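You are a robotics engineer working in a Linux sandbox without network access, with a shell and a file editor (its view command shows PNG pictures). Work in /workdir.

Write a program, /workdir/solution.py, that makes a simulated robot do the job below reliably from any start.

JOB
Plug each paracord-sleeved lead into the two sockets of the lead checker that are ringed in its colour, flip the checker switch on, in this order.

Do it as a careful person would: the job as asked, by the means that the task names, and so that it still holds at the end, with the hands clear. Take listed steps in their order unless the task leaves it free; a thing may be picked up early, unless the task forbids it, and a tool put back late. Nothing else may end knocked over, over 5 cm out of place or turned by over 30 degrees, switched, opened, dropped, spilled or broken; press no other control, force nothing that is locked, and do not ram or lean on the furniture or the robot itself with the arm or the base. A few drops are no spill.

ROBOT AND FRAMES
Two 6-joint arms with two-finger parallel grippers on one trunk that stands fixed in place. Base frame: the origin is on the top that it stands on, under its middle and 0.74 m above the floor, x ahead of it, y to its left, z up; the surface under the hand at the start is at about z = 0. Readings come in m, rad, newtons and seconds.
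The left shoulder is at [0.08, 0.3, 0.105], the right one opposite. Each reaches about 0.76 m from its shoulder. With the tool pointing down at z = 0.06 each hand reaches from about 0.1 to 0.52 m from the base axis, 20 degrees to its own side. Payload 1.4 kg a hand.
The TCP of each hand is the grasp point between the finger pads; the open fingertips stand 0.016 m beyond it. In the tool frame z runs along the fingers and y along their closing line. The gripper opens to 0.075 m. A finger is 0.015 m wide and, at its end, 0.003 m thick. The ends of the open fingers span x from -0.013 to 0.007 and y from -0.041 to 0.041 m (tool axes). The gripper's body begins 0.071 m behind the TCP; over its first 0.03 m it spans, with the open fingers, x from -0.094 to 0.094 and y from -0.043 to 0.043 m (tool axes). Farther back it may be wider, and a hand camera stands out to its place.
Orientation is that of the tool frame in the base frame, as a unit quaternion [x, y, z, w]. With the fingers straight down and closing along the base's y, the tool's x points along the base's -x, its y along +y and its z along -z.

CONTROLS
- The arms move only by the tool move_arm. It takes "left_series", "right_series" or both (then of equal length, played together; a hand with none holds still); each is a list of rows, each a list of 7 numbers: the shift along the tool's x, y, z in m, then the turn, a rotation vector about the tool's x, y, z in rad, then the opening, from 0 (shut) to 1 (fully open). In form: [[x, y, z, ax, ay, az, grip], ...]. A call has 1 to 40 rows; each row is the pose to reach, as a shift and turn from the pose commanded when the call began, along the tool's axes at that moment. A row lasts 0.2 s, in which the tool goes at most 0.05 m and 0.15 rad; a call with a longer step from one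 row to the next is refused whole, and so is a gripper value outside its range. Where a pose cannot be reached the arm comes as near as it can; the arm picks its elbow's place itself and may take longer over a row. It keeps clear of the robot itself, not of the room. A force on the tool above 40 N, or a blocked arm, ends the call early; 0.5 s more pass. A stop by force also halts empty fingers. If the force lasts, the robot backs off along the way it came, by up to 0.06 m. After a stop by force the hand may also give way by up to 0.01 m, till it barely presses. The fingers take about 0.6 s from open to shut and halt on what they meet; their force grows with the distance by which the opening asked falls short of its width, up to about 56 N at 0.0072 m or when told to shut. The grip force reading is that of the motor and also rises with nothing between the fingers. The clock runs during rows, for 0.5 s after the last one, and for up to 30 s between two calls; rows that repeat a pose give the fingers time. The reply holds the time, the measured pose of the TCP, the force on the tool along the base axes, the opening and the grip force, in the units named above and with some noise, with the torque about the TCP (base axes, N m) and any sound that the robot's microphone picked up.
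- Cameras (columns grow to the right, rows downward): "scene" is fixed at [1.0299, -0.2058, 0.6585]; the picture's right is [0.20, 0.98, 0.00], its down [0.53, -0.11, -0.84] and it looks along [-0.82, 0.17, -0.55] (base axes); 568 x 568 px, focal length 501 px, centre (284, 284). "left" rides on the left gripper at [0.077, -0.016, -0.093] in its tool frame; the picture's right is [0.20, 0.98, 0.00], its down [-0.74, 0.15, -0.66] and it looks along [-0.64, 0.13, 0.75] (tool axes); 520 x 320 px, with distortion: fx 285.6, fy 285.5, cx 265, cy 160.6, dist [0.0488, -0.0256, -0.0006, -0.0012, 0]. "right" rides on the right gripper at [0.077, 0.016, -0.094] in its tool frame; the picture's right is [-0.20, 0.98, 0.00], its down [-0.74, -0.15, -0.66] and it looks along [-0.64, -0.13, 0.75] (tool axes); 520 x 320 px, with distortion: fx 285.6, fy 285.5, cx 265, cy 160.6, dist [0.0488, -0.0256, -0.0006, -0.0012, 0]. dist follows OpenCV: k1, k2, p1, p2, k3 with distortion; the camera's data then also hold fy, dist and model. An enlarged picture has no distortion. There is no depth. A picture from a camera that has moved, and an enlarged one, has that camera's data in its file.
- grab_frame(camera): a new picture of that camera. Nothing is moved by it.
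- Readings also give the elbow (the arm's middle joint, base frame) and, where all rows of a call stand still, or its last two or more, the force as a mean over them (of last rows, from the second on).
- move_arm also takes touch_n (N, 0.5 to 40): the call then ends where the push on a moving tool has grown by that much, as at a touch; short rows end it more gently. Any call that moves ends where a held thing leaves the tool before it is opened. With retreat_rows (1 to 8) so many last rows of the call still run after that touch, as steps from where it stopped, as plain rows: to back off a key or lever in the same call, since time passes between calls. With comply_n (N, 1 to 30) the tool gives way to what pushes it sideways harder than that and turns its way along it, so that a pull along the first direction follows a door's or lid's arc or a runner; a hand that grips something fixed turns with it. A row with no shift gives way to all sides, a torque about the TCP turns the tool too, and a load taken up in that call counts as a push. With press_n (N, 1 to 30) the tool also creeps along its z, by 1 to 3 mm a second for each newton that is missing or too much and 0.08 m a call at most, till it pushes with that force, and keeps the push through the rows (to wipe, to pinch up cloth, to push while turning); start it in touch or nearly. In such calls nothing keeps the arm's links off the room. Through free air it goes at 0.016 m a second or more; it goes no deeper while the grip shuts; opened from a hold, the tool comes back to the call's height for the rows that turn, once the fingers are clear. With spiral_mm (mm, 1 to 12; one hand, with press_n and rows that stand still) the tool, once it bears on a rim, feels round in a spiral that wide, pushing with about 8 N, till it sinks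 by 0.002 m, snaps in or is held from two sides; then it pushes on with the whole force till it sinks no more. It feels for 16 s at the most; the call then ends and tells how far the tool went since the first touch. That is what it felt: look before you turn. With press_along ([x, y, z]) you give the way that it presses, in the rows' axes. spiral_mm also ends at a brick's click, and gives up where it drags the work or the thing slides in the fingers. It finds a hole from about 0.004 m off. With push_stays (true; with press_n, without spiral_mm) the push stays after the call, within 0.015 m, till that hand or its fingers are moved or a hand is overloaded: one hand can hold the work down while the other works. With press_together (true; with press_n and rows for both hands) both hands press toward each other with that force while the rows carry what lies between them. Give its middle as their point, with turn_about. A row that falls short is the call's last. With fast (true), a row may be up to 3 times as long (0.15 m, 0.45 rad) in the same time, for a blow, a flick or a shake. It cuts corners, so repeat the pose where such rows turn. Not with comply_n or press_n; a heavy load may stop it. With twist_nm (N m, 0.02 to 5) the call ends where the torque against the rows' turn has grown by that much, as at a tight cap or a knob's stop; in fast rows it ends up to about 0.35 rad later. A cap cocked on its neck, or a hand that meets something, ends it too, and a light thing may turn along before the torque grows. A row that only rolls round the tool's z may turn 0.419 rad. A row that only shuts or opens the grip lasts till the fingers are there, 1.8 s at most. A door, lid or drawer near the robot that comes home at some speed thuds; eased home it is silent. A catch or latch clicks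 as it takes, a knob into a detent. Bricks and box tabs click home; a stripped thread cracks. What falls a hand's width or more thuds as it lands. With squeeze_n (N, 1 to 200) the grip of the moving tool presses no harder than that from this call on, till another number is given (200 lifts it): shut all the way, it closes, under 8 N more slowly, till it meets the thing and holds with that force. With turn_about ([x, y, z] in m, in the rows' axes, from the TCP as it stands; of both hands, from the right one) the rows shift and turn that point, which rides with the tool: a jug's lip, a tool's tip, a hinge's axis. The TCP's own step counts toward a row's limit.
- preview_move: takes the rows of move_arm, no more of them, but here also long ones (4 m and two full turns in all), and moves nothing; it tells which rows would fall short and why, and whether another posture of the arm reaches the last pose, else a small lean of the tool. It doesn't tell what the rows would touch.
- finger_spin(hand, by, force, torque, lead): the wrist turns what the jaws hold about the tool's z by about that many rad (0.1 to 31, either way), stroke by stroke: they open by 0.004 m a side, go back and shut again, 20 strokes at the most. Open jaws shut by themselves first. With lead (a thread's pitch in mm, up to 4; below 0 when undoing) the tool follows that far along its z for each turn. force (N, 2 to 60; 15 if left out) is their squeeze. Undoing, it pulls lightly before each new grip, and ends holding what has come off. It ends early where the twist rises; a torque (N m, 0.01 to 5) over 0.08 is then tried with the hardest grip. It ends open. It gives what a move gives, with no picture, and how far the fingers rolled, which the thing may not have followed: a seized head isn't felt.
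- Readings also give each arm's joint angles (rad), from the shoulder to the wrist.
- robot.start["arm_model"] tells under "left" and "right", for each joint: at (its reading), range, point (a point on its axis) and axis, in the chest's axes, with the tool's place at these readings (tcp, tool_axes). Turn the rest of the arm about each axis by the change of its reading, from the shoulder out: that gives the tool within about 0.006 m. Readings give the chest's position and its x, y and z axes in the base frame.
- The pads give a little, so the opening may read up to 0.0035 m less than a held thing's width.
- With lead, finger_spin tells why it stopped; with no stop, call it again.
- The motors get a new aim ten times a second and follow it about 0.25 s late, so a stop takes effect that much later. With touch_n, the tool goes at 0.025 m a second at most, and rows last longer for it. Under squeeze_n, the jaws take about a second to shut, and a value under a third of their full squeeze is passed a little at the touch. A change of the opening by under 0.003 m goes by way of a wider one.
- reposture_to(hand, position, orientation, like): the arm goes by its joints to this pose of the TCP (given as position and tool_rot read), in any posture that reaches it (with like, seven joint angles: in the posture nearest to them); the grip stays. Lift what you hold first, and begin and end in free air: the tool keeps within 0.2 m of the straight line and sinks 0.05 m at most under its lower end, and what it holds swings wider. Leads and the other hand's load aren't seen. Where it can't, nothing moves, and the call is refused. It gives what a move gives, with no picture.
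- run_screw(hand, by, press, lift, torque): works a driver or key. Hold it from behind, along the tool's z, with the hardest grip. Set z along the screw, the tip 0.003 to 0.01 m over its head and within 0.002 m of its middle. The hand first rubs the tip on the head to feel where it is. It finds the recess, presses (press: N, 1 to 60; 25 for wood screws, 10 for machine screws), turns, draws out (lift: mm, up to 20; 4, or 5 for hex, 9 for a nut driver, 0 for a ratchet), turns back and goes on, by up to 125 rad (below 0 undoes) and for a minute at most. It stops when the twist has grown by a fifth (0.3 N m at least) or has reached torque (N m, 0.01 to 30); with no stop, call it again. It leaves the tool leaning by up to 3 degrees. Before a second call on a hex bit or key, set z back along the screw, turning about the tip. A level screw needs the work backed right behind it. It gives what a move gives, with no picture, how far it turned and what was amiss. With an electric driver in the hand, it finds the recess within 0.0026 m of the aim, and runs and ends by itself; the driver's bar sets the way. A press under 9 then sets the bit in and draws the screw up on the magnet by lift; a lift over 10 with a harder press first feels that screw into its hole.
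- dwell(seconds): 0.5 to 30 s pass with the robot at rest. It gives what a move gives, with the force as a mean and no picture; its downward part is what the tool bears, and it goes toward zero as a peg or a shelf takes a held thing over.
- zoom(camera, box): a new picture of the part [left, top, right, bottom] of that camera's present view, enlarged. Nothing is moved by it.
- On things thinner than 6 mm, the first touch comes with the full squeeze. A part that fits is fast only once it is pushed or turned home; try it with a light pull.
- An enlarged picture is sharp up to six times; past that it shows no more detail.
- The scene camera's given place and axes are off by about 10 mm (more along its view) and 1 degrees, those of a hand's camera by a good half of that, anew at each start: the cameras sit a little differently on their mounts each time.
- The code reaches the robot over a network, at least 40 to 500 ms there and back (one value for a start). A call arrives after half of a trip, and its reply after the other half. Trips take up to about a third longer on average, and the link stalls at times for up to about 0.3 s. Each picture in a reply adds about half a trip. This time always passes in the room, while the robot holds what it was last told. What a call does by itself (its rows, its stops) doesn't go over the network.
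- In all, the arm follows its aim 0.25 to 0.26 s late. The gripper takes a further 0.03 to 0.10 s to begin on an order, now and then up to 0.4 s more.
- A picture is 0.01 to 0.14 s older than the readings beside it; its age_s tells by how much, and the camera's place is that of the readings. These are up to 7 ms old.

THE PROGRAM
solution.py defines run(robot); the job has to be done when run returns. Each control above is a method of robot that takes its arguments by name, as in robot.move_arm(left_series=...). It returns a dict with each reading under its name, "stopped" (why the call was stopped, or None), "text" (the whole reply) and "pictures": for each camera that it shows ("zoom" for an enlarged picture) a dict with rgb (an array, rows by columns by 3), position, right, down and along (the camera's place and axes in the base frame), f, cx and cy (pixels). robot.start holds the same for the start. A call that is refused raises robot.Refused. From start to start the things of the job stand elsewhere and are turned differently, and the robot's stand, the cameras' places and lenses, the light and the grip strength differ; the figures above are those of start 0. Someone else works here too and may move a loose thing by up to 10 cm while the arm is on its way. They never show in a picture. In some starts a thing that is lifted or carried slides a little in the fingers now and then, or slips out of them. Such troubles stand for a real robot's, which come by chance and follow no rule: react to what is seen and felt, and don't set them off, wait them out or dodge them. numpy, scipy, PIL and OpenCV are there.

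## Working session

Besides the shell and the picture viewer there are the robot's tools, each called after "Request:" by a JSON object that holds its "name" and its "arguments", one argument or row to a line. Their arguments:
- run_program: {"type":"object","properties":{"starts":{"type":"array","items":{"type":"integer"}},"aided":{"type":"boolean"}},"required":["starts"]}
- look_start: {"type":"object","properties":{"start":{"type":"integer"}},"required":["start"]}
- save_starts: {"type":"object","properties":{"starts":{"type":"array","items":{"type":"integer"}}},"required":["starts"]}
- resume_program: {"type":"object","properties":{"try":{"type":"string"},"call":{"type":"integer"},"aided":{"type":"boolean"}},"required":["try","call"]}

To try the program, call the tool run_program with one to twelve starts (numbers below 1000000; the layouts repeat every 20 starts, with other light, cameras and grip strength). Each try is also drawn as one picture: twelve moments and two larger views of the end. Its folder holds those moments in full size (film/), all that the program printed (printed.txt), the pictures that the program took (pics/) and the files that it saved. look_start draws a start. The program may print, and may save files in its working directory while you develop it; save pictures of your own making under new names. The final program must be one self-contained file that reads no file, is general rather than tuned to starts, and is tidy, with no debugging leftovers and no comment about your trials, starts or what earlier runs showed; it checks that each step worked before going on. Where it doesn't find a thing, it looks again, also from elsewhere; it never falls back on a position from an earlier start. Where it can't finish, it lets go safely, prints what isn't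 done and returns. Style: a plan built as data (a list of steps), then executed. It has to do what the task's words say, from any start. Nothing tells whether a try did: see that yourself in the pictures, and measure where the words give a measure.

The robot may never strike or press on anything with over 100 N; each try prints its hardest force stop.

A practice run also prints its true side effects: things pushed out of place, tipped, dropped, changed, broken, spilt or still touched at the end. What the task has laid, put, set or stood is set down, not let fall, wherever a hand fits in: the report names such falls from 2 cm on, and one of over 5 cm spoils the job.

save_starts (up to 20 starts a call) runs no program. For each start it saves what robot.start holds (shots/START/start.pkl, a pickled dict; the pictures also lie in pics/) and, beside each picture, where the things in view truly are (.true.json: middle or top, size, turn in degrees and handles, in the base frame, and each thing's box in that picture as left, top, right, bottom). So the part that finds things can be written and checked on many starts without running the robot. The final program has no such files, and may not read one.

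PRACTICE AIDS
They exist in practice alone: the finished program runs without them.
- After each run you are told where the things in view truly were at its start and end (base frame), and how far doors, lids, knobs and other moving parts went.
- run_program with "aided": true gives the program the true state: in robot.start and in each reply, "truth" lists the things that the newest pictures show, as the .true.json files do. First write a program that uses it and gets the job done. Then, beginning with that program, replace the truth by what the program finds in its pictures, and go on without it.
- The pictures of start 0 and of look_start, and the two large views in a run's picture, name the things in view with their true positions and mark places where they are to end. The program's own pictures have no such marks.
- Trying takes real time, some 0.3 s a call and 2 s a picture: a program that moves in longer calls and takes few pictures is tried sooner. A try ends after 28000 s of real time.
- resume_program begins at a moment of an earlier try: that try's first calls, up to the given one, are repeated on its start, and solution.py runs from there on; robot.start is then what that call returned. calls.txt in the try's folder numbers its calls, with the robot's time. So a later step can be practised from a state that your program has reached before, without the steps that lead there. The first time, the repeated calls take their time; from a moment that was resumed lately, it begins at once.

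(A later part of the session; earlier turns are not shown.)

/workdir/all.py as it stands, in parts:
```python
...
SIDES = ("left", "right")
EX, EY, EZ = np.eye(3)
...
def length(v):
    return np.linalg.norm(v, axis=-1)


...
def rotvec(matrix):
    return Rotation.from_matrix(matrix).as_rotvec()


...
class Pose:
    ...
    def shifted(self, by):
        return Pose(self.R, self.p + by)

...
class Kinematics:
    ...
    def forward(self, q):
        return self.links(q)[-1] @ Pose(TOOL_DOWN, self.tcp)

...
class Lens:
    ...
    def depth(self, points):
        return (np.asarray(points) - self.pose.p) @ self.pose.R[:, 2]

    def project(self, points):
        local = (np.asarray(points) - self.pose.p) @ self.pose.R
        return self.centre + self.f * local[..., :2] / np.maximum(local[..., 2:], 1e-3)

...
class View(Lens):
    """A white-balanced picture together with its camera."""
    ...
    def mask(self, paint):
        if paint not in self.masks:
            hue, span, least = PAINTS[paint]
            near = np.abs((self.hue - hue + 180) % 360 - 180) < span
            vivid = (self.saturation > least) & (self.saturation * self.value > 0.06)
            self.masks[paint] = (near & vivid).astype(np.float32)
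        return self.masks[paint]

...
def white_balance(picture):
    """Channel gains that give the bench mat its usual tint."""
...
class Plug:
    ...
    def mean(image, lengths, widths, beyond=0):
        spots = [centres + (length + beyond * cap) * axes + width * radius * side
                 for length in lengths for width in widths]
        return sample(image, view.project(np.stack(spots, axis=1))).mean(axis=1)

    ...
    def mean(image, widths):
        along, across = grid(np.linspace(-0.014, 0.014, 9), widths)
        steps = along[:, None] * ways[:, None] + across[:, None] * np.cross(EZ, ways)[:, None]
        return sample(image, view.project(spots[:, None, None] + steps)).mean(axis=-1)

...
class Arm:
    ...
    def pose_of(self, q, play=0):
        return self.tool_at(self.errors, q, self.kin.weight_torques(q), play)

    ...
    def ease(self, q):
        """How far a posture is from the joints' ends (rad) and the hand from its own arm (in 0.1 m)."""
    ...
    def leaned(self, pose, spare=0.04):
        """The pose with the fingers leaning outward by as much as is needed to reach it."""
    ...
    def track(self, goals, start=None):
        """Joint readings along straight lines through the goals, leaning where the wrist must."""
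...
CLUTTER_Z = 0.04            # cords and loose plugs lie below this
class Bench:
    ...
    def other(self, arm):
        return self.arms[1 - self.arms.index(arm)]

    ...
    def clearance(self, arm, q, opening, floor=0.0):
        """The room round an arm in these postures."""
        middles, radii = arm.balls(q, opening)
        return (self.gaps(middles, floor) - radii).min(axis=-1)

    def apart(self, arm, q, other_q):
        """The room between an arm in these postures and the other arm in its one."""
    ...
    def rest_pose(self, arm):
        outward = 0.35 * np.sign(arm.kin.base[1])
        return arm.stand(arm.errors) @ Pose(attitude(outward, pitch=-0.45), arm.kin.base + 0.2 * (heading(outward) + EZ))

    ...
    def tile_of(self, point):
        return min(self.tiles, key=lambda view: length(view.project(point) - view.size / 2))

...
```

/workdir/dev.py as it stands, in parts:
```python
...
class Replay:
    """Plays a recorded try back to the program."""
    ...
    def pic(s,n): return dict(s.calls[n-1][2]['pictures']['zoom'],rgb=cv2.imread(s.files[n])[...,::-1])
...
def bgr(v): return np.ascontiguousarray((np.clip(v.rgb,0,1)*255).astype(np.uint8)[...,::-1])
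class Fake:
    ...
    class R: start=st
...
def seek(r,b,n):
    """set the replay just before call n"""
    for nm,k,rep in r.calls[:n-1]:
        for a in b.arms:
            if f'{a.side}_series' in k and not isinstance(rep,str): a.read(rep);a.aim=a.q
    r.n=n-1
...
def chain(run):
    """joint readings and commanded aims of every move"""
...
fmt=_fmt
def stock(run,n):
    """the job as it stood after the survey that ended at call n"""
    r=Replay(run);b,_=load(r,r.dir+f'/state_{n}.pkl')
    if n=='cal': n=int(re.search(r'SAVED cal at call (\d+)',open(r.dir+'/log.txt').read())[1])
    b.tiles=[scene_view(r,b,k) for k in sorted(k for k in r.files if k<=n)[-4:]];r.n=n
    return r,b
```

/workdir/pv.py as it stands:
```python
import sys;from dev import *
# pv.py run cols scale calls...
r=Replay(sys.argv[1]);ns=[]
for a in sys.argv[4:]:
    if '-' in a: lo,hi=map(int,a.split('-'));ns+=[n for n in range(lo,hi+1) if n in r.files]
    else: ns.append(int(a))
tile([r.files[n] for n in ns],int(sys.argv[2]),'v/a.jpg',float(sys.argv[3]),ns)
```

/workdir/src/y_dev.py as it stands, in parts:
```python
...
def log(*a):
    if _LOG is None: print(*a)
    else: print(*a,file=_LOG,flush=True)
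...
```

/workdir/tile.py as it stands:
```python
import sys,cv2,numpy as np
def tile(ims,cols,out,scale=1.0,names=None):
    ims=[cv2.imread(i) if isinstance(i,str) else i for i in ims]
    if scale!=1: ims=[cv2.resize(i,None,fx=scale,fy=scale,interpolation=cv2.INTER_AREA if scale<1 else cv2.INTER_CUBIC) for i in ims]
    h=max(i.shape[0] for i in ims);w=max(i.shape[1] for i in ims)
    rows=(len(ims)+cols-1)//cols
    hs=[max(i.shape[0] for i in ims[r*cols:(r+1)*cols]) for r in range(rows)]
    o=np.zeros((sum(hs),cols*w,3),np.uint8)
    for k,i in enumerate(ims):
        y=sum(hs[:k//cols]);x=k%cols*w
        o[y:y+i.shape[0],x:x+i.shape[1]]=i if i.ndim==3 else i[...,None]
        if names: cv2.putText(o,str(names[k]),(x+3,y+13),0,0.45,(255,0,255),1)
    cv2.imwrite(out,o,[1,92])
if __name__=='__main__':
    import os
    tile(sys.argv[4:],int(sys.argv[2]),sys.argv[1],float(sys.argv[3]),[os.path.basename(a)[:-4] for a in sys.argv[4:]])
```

View /workdir/v/a.jpg

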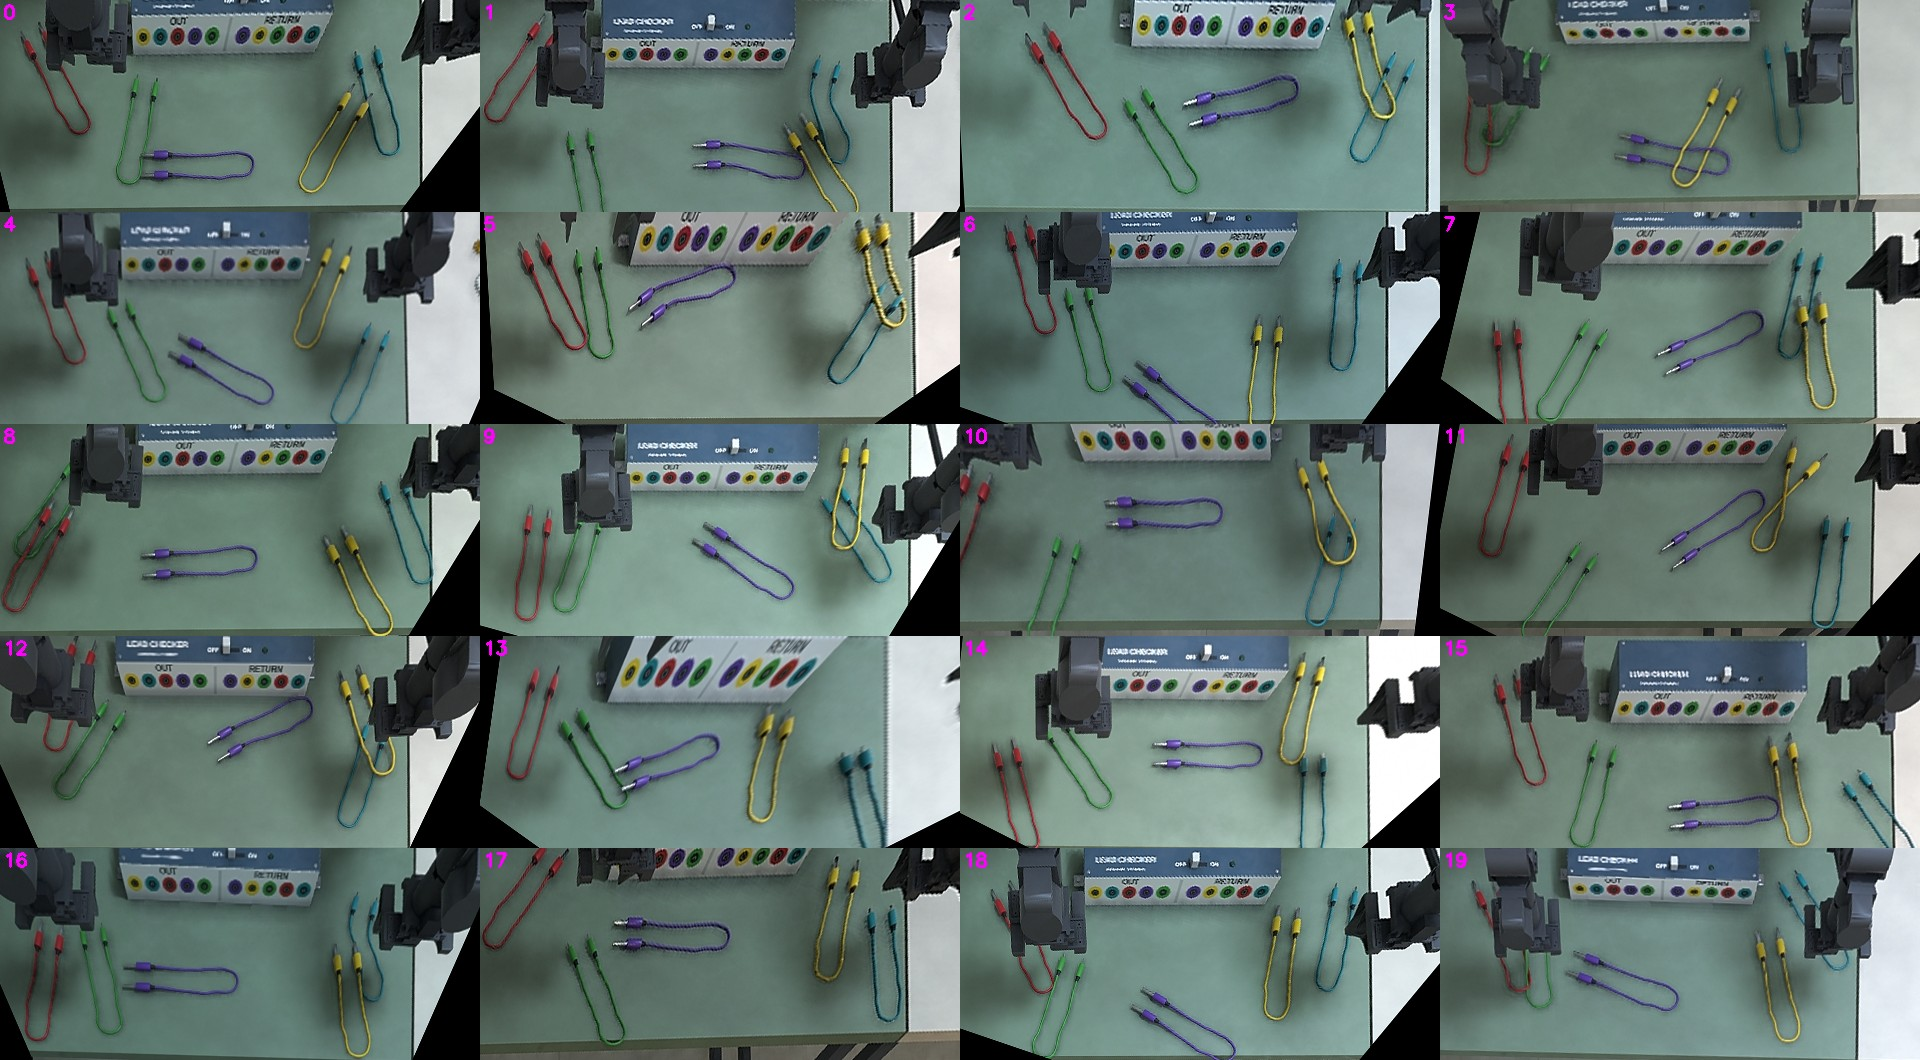

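```bash
cd /workdir && cat > t36.py <<'E'
from dev import *
def crop(run,n,P,s=0.07):
    r,b=stock(run,n);v=b.tile_of(np.array(P));c=v.project(np.array(P));h=int(s*v.f/v.depth(np.array(P)))
    return cv2.resize(cv2.getRectSubPix(bgr(v),(2*h,2*h),tuple(map(float,c))),(400,400),interpolation=cv2.INTER_CUBIC)
cv2.imwrite('v/a.jpg',np.hstack([crop('011_start2',225,[0.08,0.33,0]),crop('011_start2',267,[0.14,0.15,0]),crop('011_start2',323,[0.12,-0.04,0.01])]))
E
python3 t36.py
```

```text
(no output)
```

View /workdir/v/a.jpg

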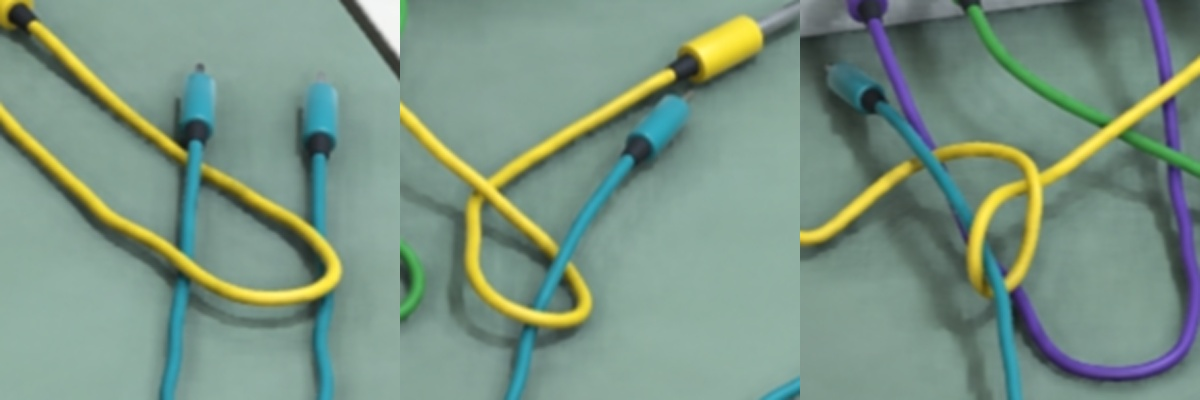

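```bash
cd /workdir && python3 pv.py 011_start2 4 0.6 434 436 437 471 473 477 481 508 594 598 661 663; cp v/a.jpg v/b.jpg; python3 pv.py 011_start5 4 0.6 117-120; python3 lg.py 011_start5 115 130
```

```text
011_start5: |115 survey() occ [] seated 1 knob 23.0
115 t227  (R, <purple c[31.7 -125.4 7.4] y-119.8 u2.6 s0.95>, (0, 0.0698, -0.14, 0.002), 5) |117 see ([33.8 -125.8 7.5] y-126.2 u0.0 s0.75>) !120 spot_plug: purple plug is not to be seen where it was; |125 survey() occ [] seated 1 knob 23.0
125 t238  (L, <purple c[31.7 -125.4 7.4] y-119.9 u2.6 s0.95>, (0, 0.209, 0, 0.002), 5) |127 see ([32.6 -125.3 7.5] y-125.7 u0.0 s0.82>) |129 see ([32.4 -124.7 7.5] y-125.9 u0.0 s0.89>) g (0, 0.0698, -0.0698, 0.002))
```

View /workdir/v/b.jpg

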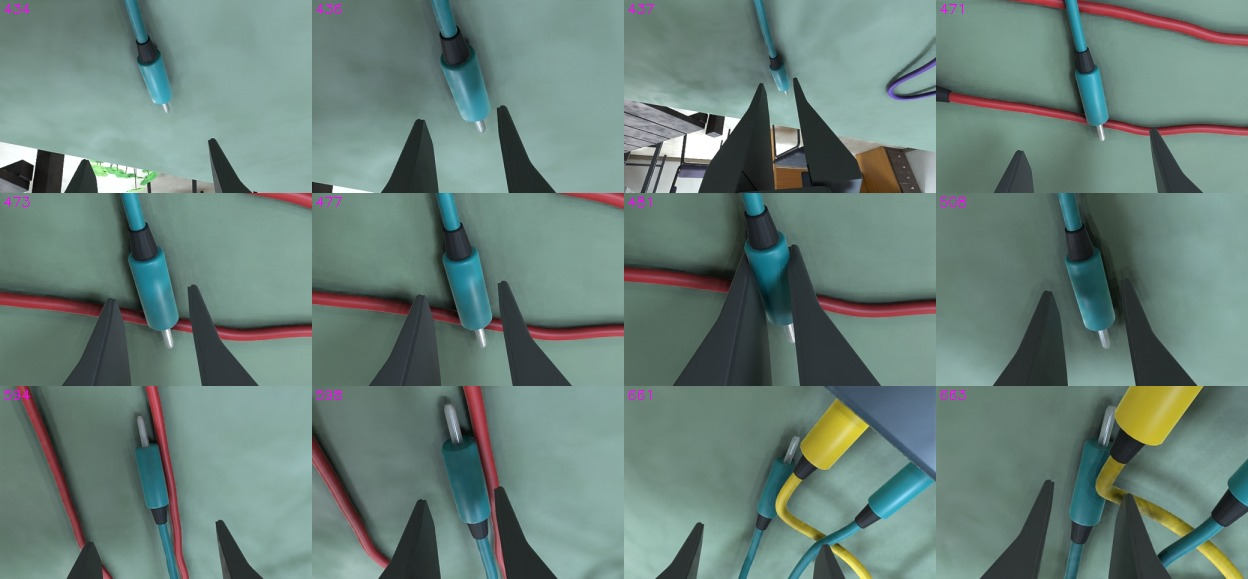

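View /workdir/v/a.jpg

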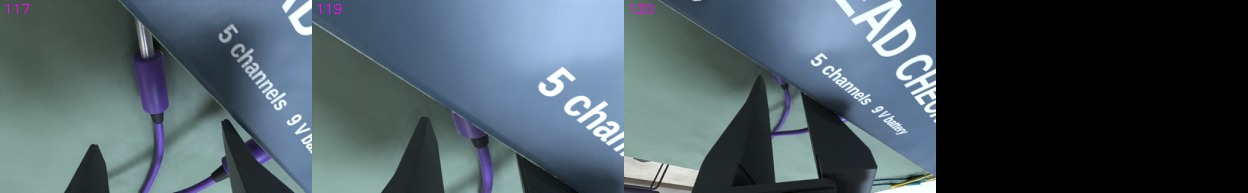

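```bash
cd /workdir && cat > t37.py <<'E'
from dev import *
r,b=stock('011_start2',659);a=b.arms[0];seek(r,b,665);a.opening=a.width
print(np.degrees(a.q),np.degrees(a.kin.low),np.degrees(a.kin.high),a.ease(a.q),b.clearance(a,a.q,a.width,-1))
here=a.pose;goal=b.rest_pose(a)
for level,back in((0.1,0),(0.18,0.2)):
    stops=[a.leaned(p.shifted(max(level-p.p[2],0)*EZ+back*(a.base-p.p)*[1,1,0])) for p in(here,goal)]
    try: an=a.track(stops+[goal])
    except Setback as e: print(e);continue
    print((np.array([b.clearance(a,an,a.opening,-1),b.apart(a,an,b.other(a).q),b.clearance(a,an,a.opening,CLUTTER_Z),a.ease(an)+0.051])[:,:16]*1000).round(0))
v=View(r.pic(436),b.arms[1].gain)
for y in range(90,210,20): x=int(240+(y-90)*0.25);print([(int(v.hue[y,x+d]),round(float(v.saturation[y,x+d]),2)) for d in(-40,-18,-8,0,8,18,40)])
for run in sorted(glob.glob('runs/011*'))+['runs/004_start13']:
    r=Replay(run[5:]);gains={c:white_balance(p) for c,p in r.start['pictures'].items()};H={c:np.zeros(5) for c in gains};N={c:0 for c in gains}
    for n in list(r.files)[:120:2]:
        c=r.calls[n-1][1]['camera'];v=View(r.pic(n),gains[c]);far=cv2.dilate(v.mask('teal'),np.ones((25,25)))==0
        for i,s in enumerate((0.2,0.25,0.3,0.35,0.4)):
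            m=((np.abs(v.hue-184)<13)&(v.saturation>s)&(v.saturation*v.value>0.06)&far).astype(np.uint8)
            H[c][i]=max(H[c][i],cv2.morphologyEx(m,cv2.MORPH_OPEN,np.ones((3,3))).sum())
    print(run,{c:H[c].astype(int) for c in H})
E
python3 t37.py
```

```text
[-47.13  60.39 -53.18 -13.02  -5.1   65.12] [-173.  -88.  -88. -178.  -88. -118.] [148. 118.  85.  -2.  88. 118.] 0.17175458530168086 0.013798187640472002
[[ 14.  13.  11.  11.  13.  17.  23.  29.  36.  44.  47.  47.  48.  48.  47.  46.]
 [210. 206. 203. 200. 197. 195. 192. 190. 188. 187. 194. 201. 209. 217. 223. 228.]
 [-32. -23. -15.  -7.   1.   9.  17.  25.  33.  41.  43.  45.  47.  48.  47.  46.]
 [223. 231. 236. 239. 239. 234. 229. 223. 215. 204. 270. 318. 356. 388. 416. 439.]]
[[ 14.  12.   9.   7.   5.   8.  15.  23.  27.  26.  27.  30.  35.  40.  47.  54.]
 [210. 208. 207. 207. 206. 206. 207. 207. 207. 208. 209. 210. 211. 213. 216. 218.]
 [-32. -24. -16.  -9.  -1.   7.  14.  22.  27.  26.  27.  30.  35.  40.  47.  54.]
 [223. 256. 264. 268. 270. 270. 267. 263. 257. 250. 241. 231. 220. 207. 194. 179.]]
[(174, 0.16), (196, 0.11), (205, 0.14), (207, 0.19), (203, 0.17), (185, 0.15), (167, 0.19)]
[(172, 0.17), (181, 0.73), (181, 0.7), (181, 0.74), (181, 0.68), (184, 0.61), (170, 0.19)]
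[(168, 0.16), (187, 0.42), (191, 0.37), (190, 0.48), (187, 0.65), (185, 0.65), (170, 0.19)]
[(166, 0.19), (185, 0.41), (190, 0.37), (192, 0.38), (188, 0.61), (186, 0.67), (165, 0.2)]
[(162, 0.19), (183, 0.37), (188, 0.44), (191, 0.42), (188, 0.62), (188, 0.67), (158, 0.21)]
[(160, 0.19), (176, 0.24), (187, 0.37), (189, 0.47), (188, 0.59), (188, 0.63), (159, 0.2)]
runs/011_start1 {'scene': array([208, 117,  21,   0,   0]), 'right': array([665, 589, 157, 104,  57]), 'left': array([128,  98,  79,  45,   0])}
runs/011_start2 {'scene': array([472, 230, 164,  73,   0]), 'right': array([5257, 5219, 5184, 4664,  317]), 'left': array([1080, 1043, 1020,  291,    0])}
runs/011_start3 {'scene': array([251,  30,   0,   0,   0]), 'right': array([121,  87,   0,   0,   0]), 'left': array([512, 318,  14,   0,   0])}
runs/011_start4 {'scene': array([590, 409, 235,  84,   0]), 'right': array([711, 372, 288, 176,  67]), 'left': array([1257,  790,  223,   88,   63])}
runs/011_start5 {'scene': array([1446, 1243,  711,  212,    0]), 'right': array([515, 494, 479, 451, 218]), 'left': array([699, 699, 699, 173, 134])}
runs/011_start6 {'scene': array([431, 408, 338,  21,   0]), 'right': array([947, 407, 171, 111,  60]), 'left': array([408, 357, 350, 182,  14])}
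runs/011_start7 {'scene': array([1320, 1204,  457,  181,    0]), 'right': array([768, 755, 739, 712, 317]), 'left': array([224,  48,  48,  48,   0])}
runs/011_start8 {'scene': array([320, 264, 165,   0,   0]), 'right': array([12,  9,  0,  0,  0]), 'left': array([8, 0, 0, 0, 0])}Traceback (most recent call last):
  File "/workdir/t37.py", line 13, in <module>
    r=Replay(run[5:]);gains={c:white_balance(p) for c,p in r.start['pictures'].items()};H={c:np.zeros(5) for c in gains};N={c:0 for c in gains}
  File "/workdir/dev.py", line 25, in __init__
    d=glob.glob(f'/workdir/runs/{d}')[0];f=open(d+'/calls.pkl','rb');s.start=pickle.load(f);s.calls=[];s.n=0;s.dir=d;s.clock=0;s.truth=s.start.get('truth')
                                           ~~~~^^^^^^^^^^^^^^^^^^^^^
FileNotFoundError: [Errno 2] No such file or directory: '/workdir/runs/004_start13/calls.pkl'
```

```bash
cd /workdir && cat > t38.py <<'E'
import re,glob,sys,collections,numpy as np
S=collections.defaultdict(list)
for f in sorted(glob.glob(f'runs/{sys.argv[1]}/log.txt')):
    for l in open(f):
        m=re.match(r'\d+-(\d+) t\d+ (spot_plug|check_hold)\(.*<(\w+) [^<]* s(\S+)>',l)
        if m and int(m[1])<520: S[m[2],m[3]].append((float(m[4]),f.split('/')[1][9:]+':'+m[1]))
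for k in sorted(S): x=sorted(S[k]);print(k,len(x),'median',x[len(x)//2][0],x[:4])
E
python3 t38.py '011*'
```

```text
('check_hold', 'green') 34 median 0.69 [(0.42, '5:223'), (0.46, '7:213'), (0.47, '8:263'), (0.62, '1:173')]
('check_hold', 'purple') 32 median 0.73 [(0.62, '1:133'), (0.62, '6:86'), (0.63, '2:130'), (0.64, '3:86')]
('check_hold', 'red') 30 median 0.68 [(0.58, '3:332'), (0.59, '5:398'), (0.59, '7:453'), (0.61, '6:319')]
('check_hold', 'teal') 30 median 0.7 [(0.32, '2:481'), (0.47, '2:512'), (0.64, '1:448'), (0.64, '5:440')]
('check_hold', 'yellow') 34 median 0.72 [(0.61, '2:245'), (0.62, '1:248'), (0.62, '7:250'), (0.67, '1:291')]
('spot_plug', 'green') 35 median 0.91 [(0.75, '8:201'), (0.79, '8:259'), (0.86, '2:157'), (0.86, '3:276')]
('spot_plug', 'purple') 33 median 0.89 [(0.75, '5:117'), (0.82, '4:77'), (0.82, '5:127'), (0.84, '1:77')]
('spot_plug', 'red') 30 median 0.89 [(0.7, '1:316'), (0.75, '6:315'), (0.82, '6:313'), (0.83, '7:329')]
('spot_plug', 'teal') 40 median 0.88 [(0.36, '2:473'), (0.57, '2:508'), (0.61, '2:477'), (0.63, '2:444')]
('spot_plug', 'yellow') 34 median 0.89 [(0.76, '5:244'), (0.84, '2:327'), (0.84, '7:280'), (0.86, '2:229')]
```

```bash
cd /workdir && python3 lg.py 011_start6 921 960; python3 lg.py 011_start6 1142 1190; python3 - <<'E'
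from dev import *
r=Replay('011_start6')
for n in (943,1176): print(r.calls[n-1][2]['left_gripper_width'],r.calls[n-1][2]['right_gripper_width'])
E
python3 pv.py 011_start6 4 0.6 924 930 932 940 1145 1153 1165 1173
```

```text
011_start6: |921 put_down(L) -> None |926 survey() occ [] seated 9 knob 22.3
926 t1461  (L, <teal c[160.5 303.2 6] y80.3 u0.1 s0.60>, (0, 0, 0, 0.002), 1) |928 see ([163.6 289.2 5.4] y89.9 u-17.1 s0.96>) |930 see ([163.7 291.1 6.4] y90.3 u-16.2 s0.99>) |932 see ([163.6 290.8 7.6] y89.5 u-21.6 s1.00>) g (0, 0, 0, 0.002)) !933 pick: left fingers came down on something; |938 survey() occ [] seated 9 knob 22.3
938 t1480  None |938 choose_drag(teal, (<teal c[161 302.9 6] y79.9 u0.1 s0.62>)) -> (L, <teal c[150 266.7 6] y-97.5 u-0.0 s0.86>, [-91.9 77.1 0]) !943 drag: fingers did not close on teal cord alone; |950 survey() occ [] seated 9 knob 22.3
950 t1499  (L, <teal c[161.5 302.1 6] y78.0 u0.1 s0.64>, (0, 0, 0, -0.003), 1) |952 see ([163.8 288.2 4.5] y89.6 u-17.7 s0.93>) |954 see ([163.8 290.7 7.6] y90.1 u-13.5 s0.99>) |956 see ([163.8 290.1 8.1] y92.0 u-4.1 s0.84>) g (0, 0, 0, 0.002)) |960 h [2.5 0 14] y-0.1 u4.7 s0.62> w 10.8
011_start6: |1142 put_down(L) -> None |1147 survey() occ [] seated 9 knob 22.3
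1147 t1817  (L, <teal c[84.6 305 6] y98.9 u-0.0 s0.64>, (0, 0, 0, 0.002), 1) |1149 see ([89.5 295.8 5.7] y115.2 u-16.5 s1.00>) |1151 see ([89.3 297.7 7] y116.1 u-13.2 s1.00>) |1153 see ([89 297 7.8] y115.0 u-21.4 s0.99>) g (0, 0, 0, 0.002)) !1154 pick: left fingers came down on something; |1159 survey() occ [] seated 9 knob 22.3
1159 t1835  (L, <teal c[84.7 304.4 6] y98.9 u-0.0 s0.61>, (0, 0, 0, 0.002), 1) |1161 see ([89.3 296.3 6] y115.2 u-16.3 s1.00>) |1163 see ([89 297.1 7.3] y116.0 u-12.9 s1.00>) |1165 see ([89.3 297.4 7.8] y115.2 u-20.9 s0.99>) g (0, 0, -0.14, 0.002)) !1166 pick: left fingers came down on something; |1171 survey() occ [] seated 9 knob 22.3
1171 t1853  None |1171 choose_drag(teal, (<teal c[83 304.1 6] y107.1 u0.1 s0.64>)) -> (L, <teal c[84.5 302.7 6] y127.5 u0.0 s0.60>, [90 0 0]) !1176 drag: fingers did not close on teal cord alone; |1183 survey() occ [] seated 9 knob 22.3
1183 t1872  (L, <teal c[85.2 301.5 6] y98.8 u-0.0 s0.62>, (0, 0, 0, 0.002), 1) |1185 see ([89.8 293.3 5.9] y115.2 u-15.7 s1.00>) |1187 see ([89.5 294.9 6.9] y116.0 u-13.2 s1.00>) |1189 see ([89.5 294.3 7.7] y115.0 u-21.4 s0.99>) g (0, 0, 0, 0.002))
0.0069 0.0216
0.0108 0.0216
```

View /workdir/v/a.jpg

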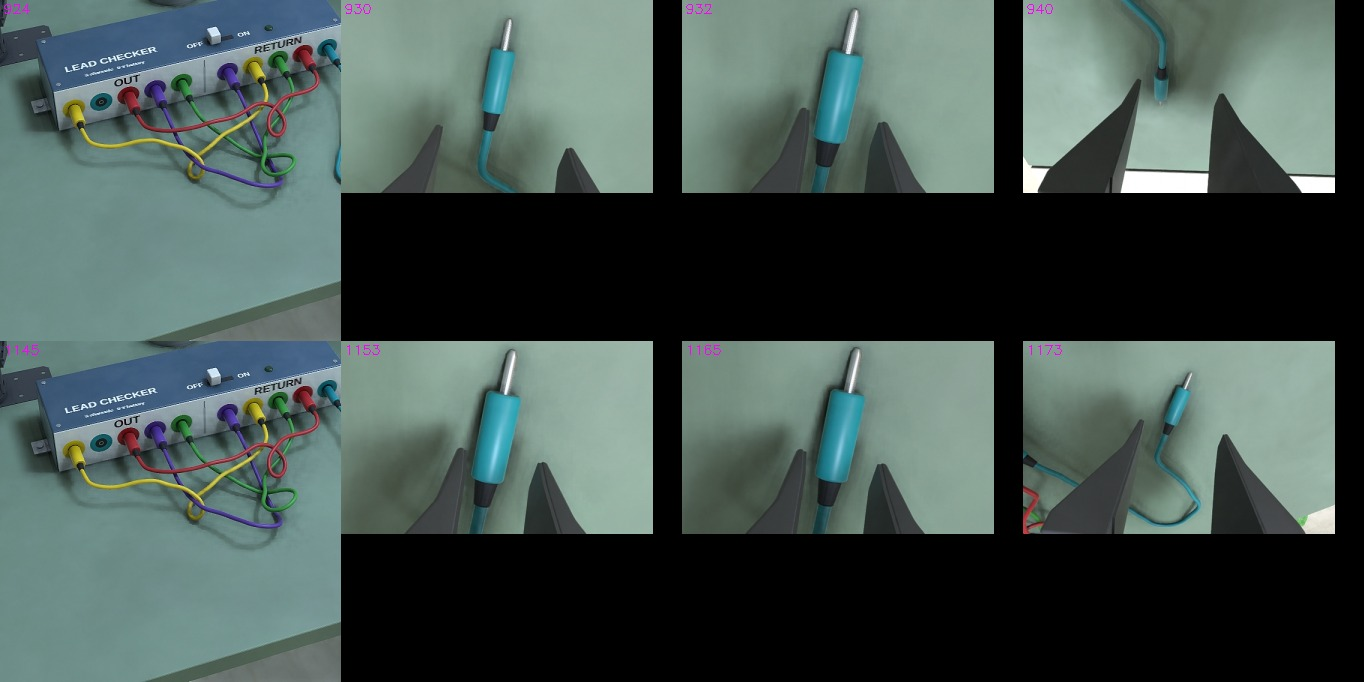

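```bash
cd /workdir && cat > t39.py <<'E'
from dev import *
r,b=stock('011_start6',926);a=b.arms[0]
sw=[t for t in r.start['truth'] if 'switch' in t['name']][0]['centre'];org=np.array([sw[0]+.0253,sw[1]-.022,0])
for n in (928,930,932,956,1153):
    print(n,[( (np.array(t['centre'])-org)*1000,t.get('size'),t['yaw']) for t in r.calls[n-1][2]['truth'] if t['name']=='teal plug'])
for x in chain('011_start6'):
    if x.i in(931,933,934,957,1154,1166,1190): print(x.i,fmt(x.pose),fmt(x.pose_of(x.aim)),x.force,np.degrees(x.q),((x.aim-x.q)*1000).round(0))
E
python3 t39.py
```

```text
928 [(array([ 12.7, 176. ,  34. ]), [0.012, 0.012, 0.054], 89.0), (array([163.7, 294. ,   9. ]), [0.012, 0.012, 0.054], -18.0)]
930 [(array([ 12.7, 176. ,  34. ]), [0.012, 0.012, 0.054], 89.0), (array([163.7, 294. ,   9. ]), [0.012, 0.012, 0.054], -18.0)]
932 [(array([ 12.7, 176. ,  34. ]), [0.012, 0.012, 0.054], 89.0), (array([163.7, 294. ,   9. ]), [0.012, 0.012, 0.054], -18.0)]
956 [(array([ 12.7, 176. ,  34. ]), [0.012, 0.012, 0.054], 89.0), (array([163.7, 294. ,   9. ]), [0.012, 0.012, 0.054], -18.0)]
1153 [(array([ 12.7, 176. ,  34. ]), [0.012, 0.012, 0.054], 90.0), (array([ 87.7, 300. ,   9. ]), [0.012, 0.012, 0.054], 12.0)]
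931 P[164.9 287.7  38.8] P[163.7 289.2  34.8] [0.1 0.  0. ] [-13.56  26.12   2.73 -25.68  -0.79 -75.31] [  1.   1.  15. -14.   8.   5.]
933 P[165.5 288.6  23. ] P[163.6 289.   19.2] [0.7 0.2 0.5] [-13.46  27.16   4.98 -28.97  -0.5  -75.58] [ -1.  -1.  18. -14.   3.  -3.]
934 P[-14.4 400.9 205.1] P[-16.8 401.4 203.1] [ 0.  -0.8 -0.9] [ 18.99 -26.77  17.78 -15.16   0.15   1.53] [11. -6. 10.  1. -8. -2.]
957 P[166.7 286.6  22. ] P[163.9 288.1  19. ] [ 0.7 -0.1  0. ] [-13.69  28.     3.93 -28.58  -0.62 -73.4 ] [  2.  -7.  24. -17.   5.   3.]
1154 P[ 91.5 294.5  23.6] P[ 89.8 295.3  19.3] [-0.1  0.6  1. ] [-14.23  15.91  20.75 -33.25  -0.22 -49.36] [  3.  -1.  18. -17.  -3.  -6.]
1166 P[ 92.4 295.2  22.8] P[ 89.4 297.1  19.2] [ 0.2 -0.8  0.9] [-10.65  11.77  25.09 -38.03  -6.69 -52.89] [  6.  -8.  25. -20.  -5.  -2.]
1190 P[ 91.9 291.5  22.4] P[ 90.3 292.6  19.2] [ 0.3 -0.1 -0.1] [-14.58  16.58  20.19 -32.96  -0.39 -48.9 ] [  2.  -8.  23. -22.  -0.  -7.]
```

```bash
cd /workdir && cat > t40.py <<'E'
from dev import *
for run in sys.argv[1:]:
    ch=chain(run)
    for side in SIDES:
        X=[x for x in ch if x.side==side and length(x.force)<2.5];o=[]
        for lo in range(0,X[-1].i,120):
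            Y=[x for x in X if lo<=x.i<lo+120]
            if len(Y)>8:
                d=np.mean([x.kin.forward(x.q).p-x.cmd.p for x in Y],0)*1000;w=np.mean([rotvec(x.kin.forward(x.q).R@x.cmd.R.T) for x in Y],0)*1000
                o.append(f'{lo}:{d.round(1)}{w.round(0).astype(int)}')
        print(run,side,re.sub(' +',' ',' '.join(o)))
E
python3 t40.py 011_start6 011_start7 011_start1
```

```text
011_start6 left 0:[-0.1 0.5 -0.4][1 1 1] 240:[-0.6 1.2 -0.3][ 3 4 -2] 360:[0.1 1. 0.4][ 3 2 -3] 480:[0.1 0.6 0.6][1 1 2] 600:[0.8 0.7 1.2][5 2 1] 720:[0.8 0.7 1.5][ 4 1 -1] 840:[ 1.3 -0.3 1.9][3 1 0] 960:[ 1.1 -0.1 1.5][4 3 0] 1080:[ 1.5 -0.8 2.1][ 4 3 -2] 1200:[ 1.4 -0.7 2.1][ 7 1 -1]
011_start6 right 0:[-0.6 0.1 -0.7][-1 0 1] 120:[-0.9 -0.2 -1. ][-2 1 1] 240:[-1.4 -0.1 -0.8][-1 -1 1] 360:[-1. -0.7 -1. ][-6 -2 -1] 1200:[-1.1 1. -0.5][ 0 -1 -3]
011_start7 left 0:[-0.7 0.4 -0.7][ 1 4 -2] 240:[-0.5 0.8 -0.7][ 2 0 -2] 480:[-0.7 0.6 0.1][ 1 2 -2]
011_start7 right 0:[ 0.4 0.3 -0.4][ 3 -3 0] 120:[ 0.4 -0.1 -0.1][ 1 -1 3] 240:[ 0.5 0.2 -0.5][3 0 3] 360:[ 0.5 -1. 0.3][-1 -3 1]
011_start1 left 0:[-0.2 0.5 -0.2][0 1 0] 240:[-0.9 0.4 -0.2][ 1 3 -2] 360:[-0.5 0.4 0.4][ 2 2 -4] 480:[-0.7 -0.6 0.5][ 1 1 -2]
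011_start1 right 0:[-0.4 0. -0.4][-1 4 0] 120:[-0.4 -0.6 -0.4][-2 5 1] 240:[-0.4 -0.2 0.1][-3 4 2] 360:[-0.8 -0.7 -0.1][-4 6 -1]
```

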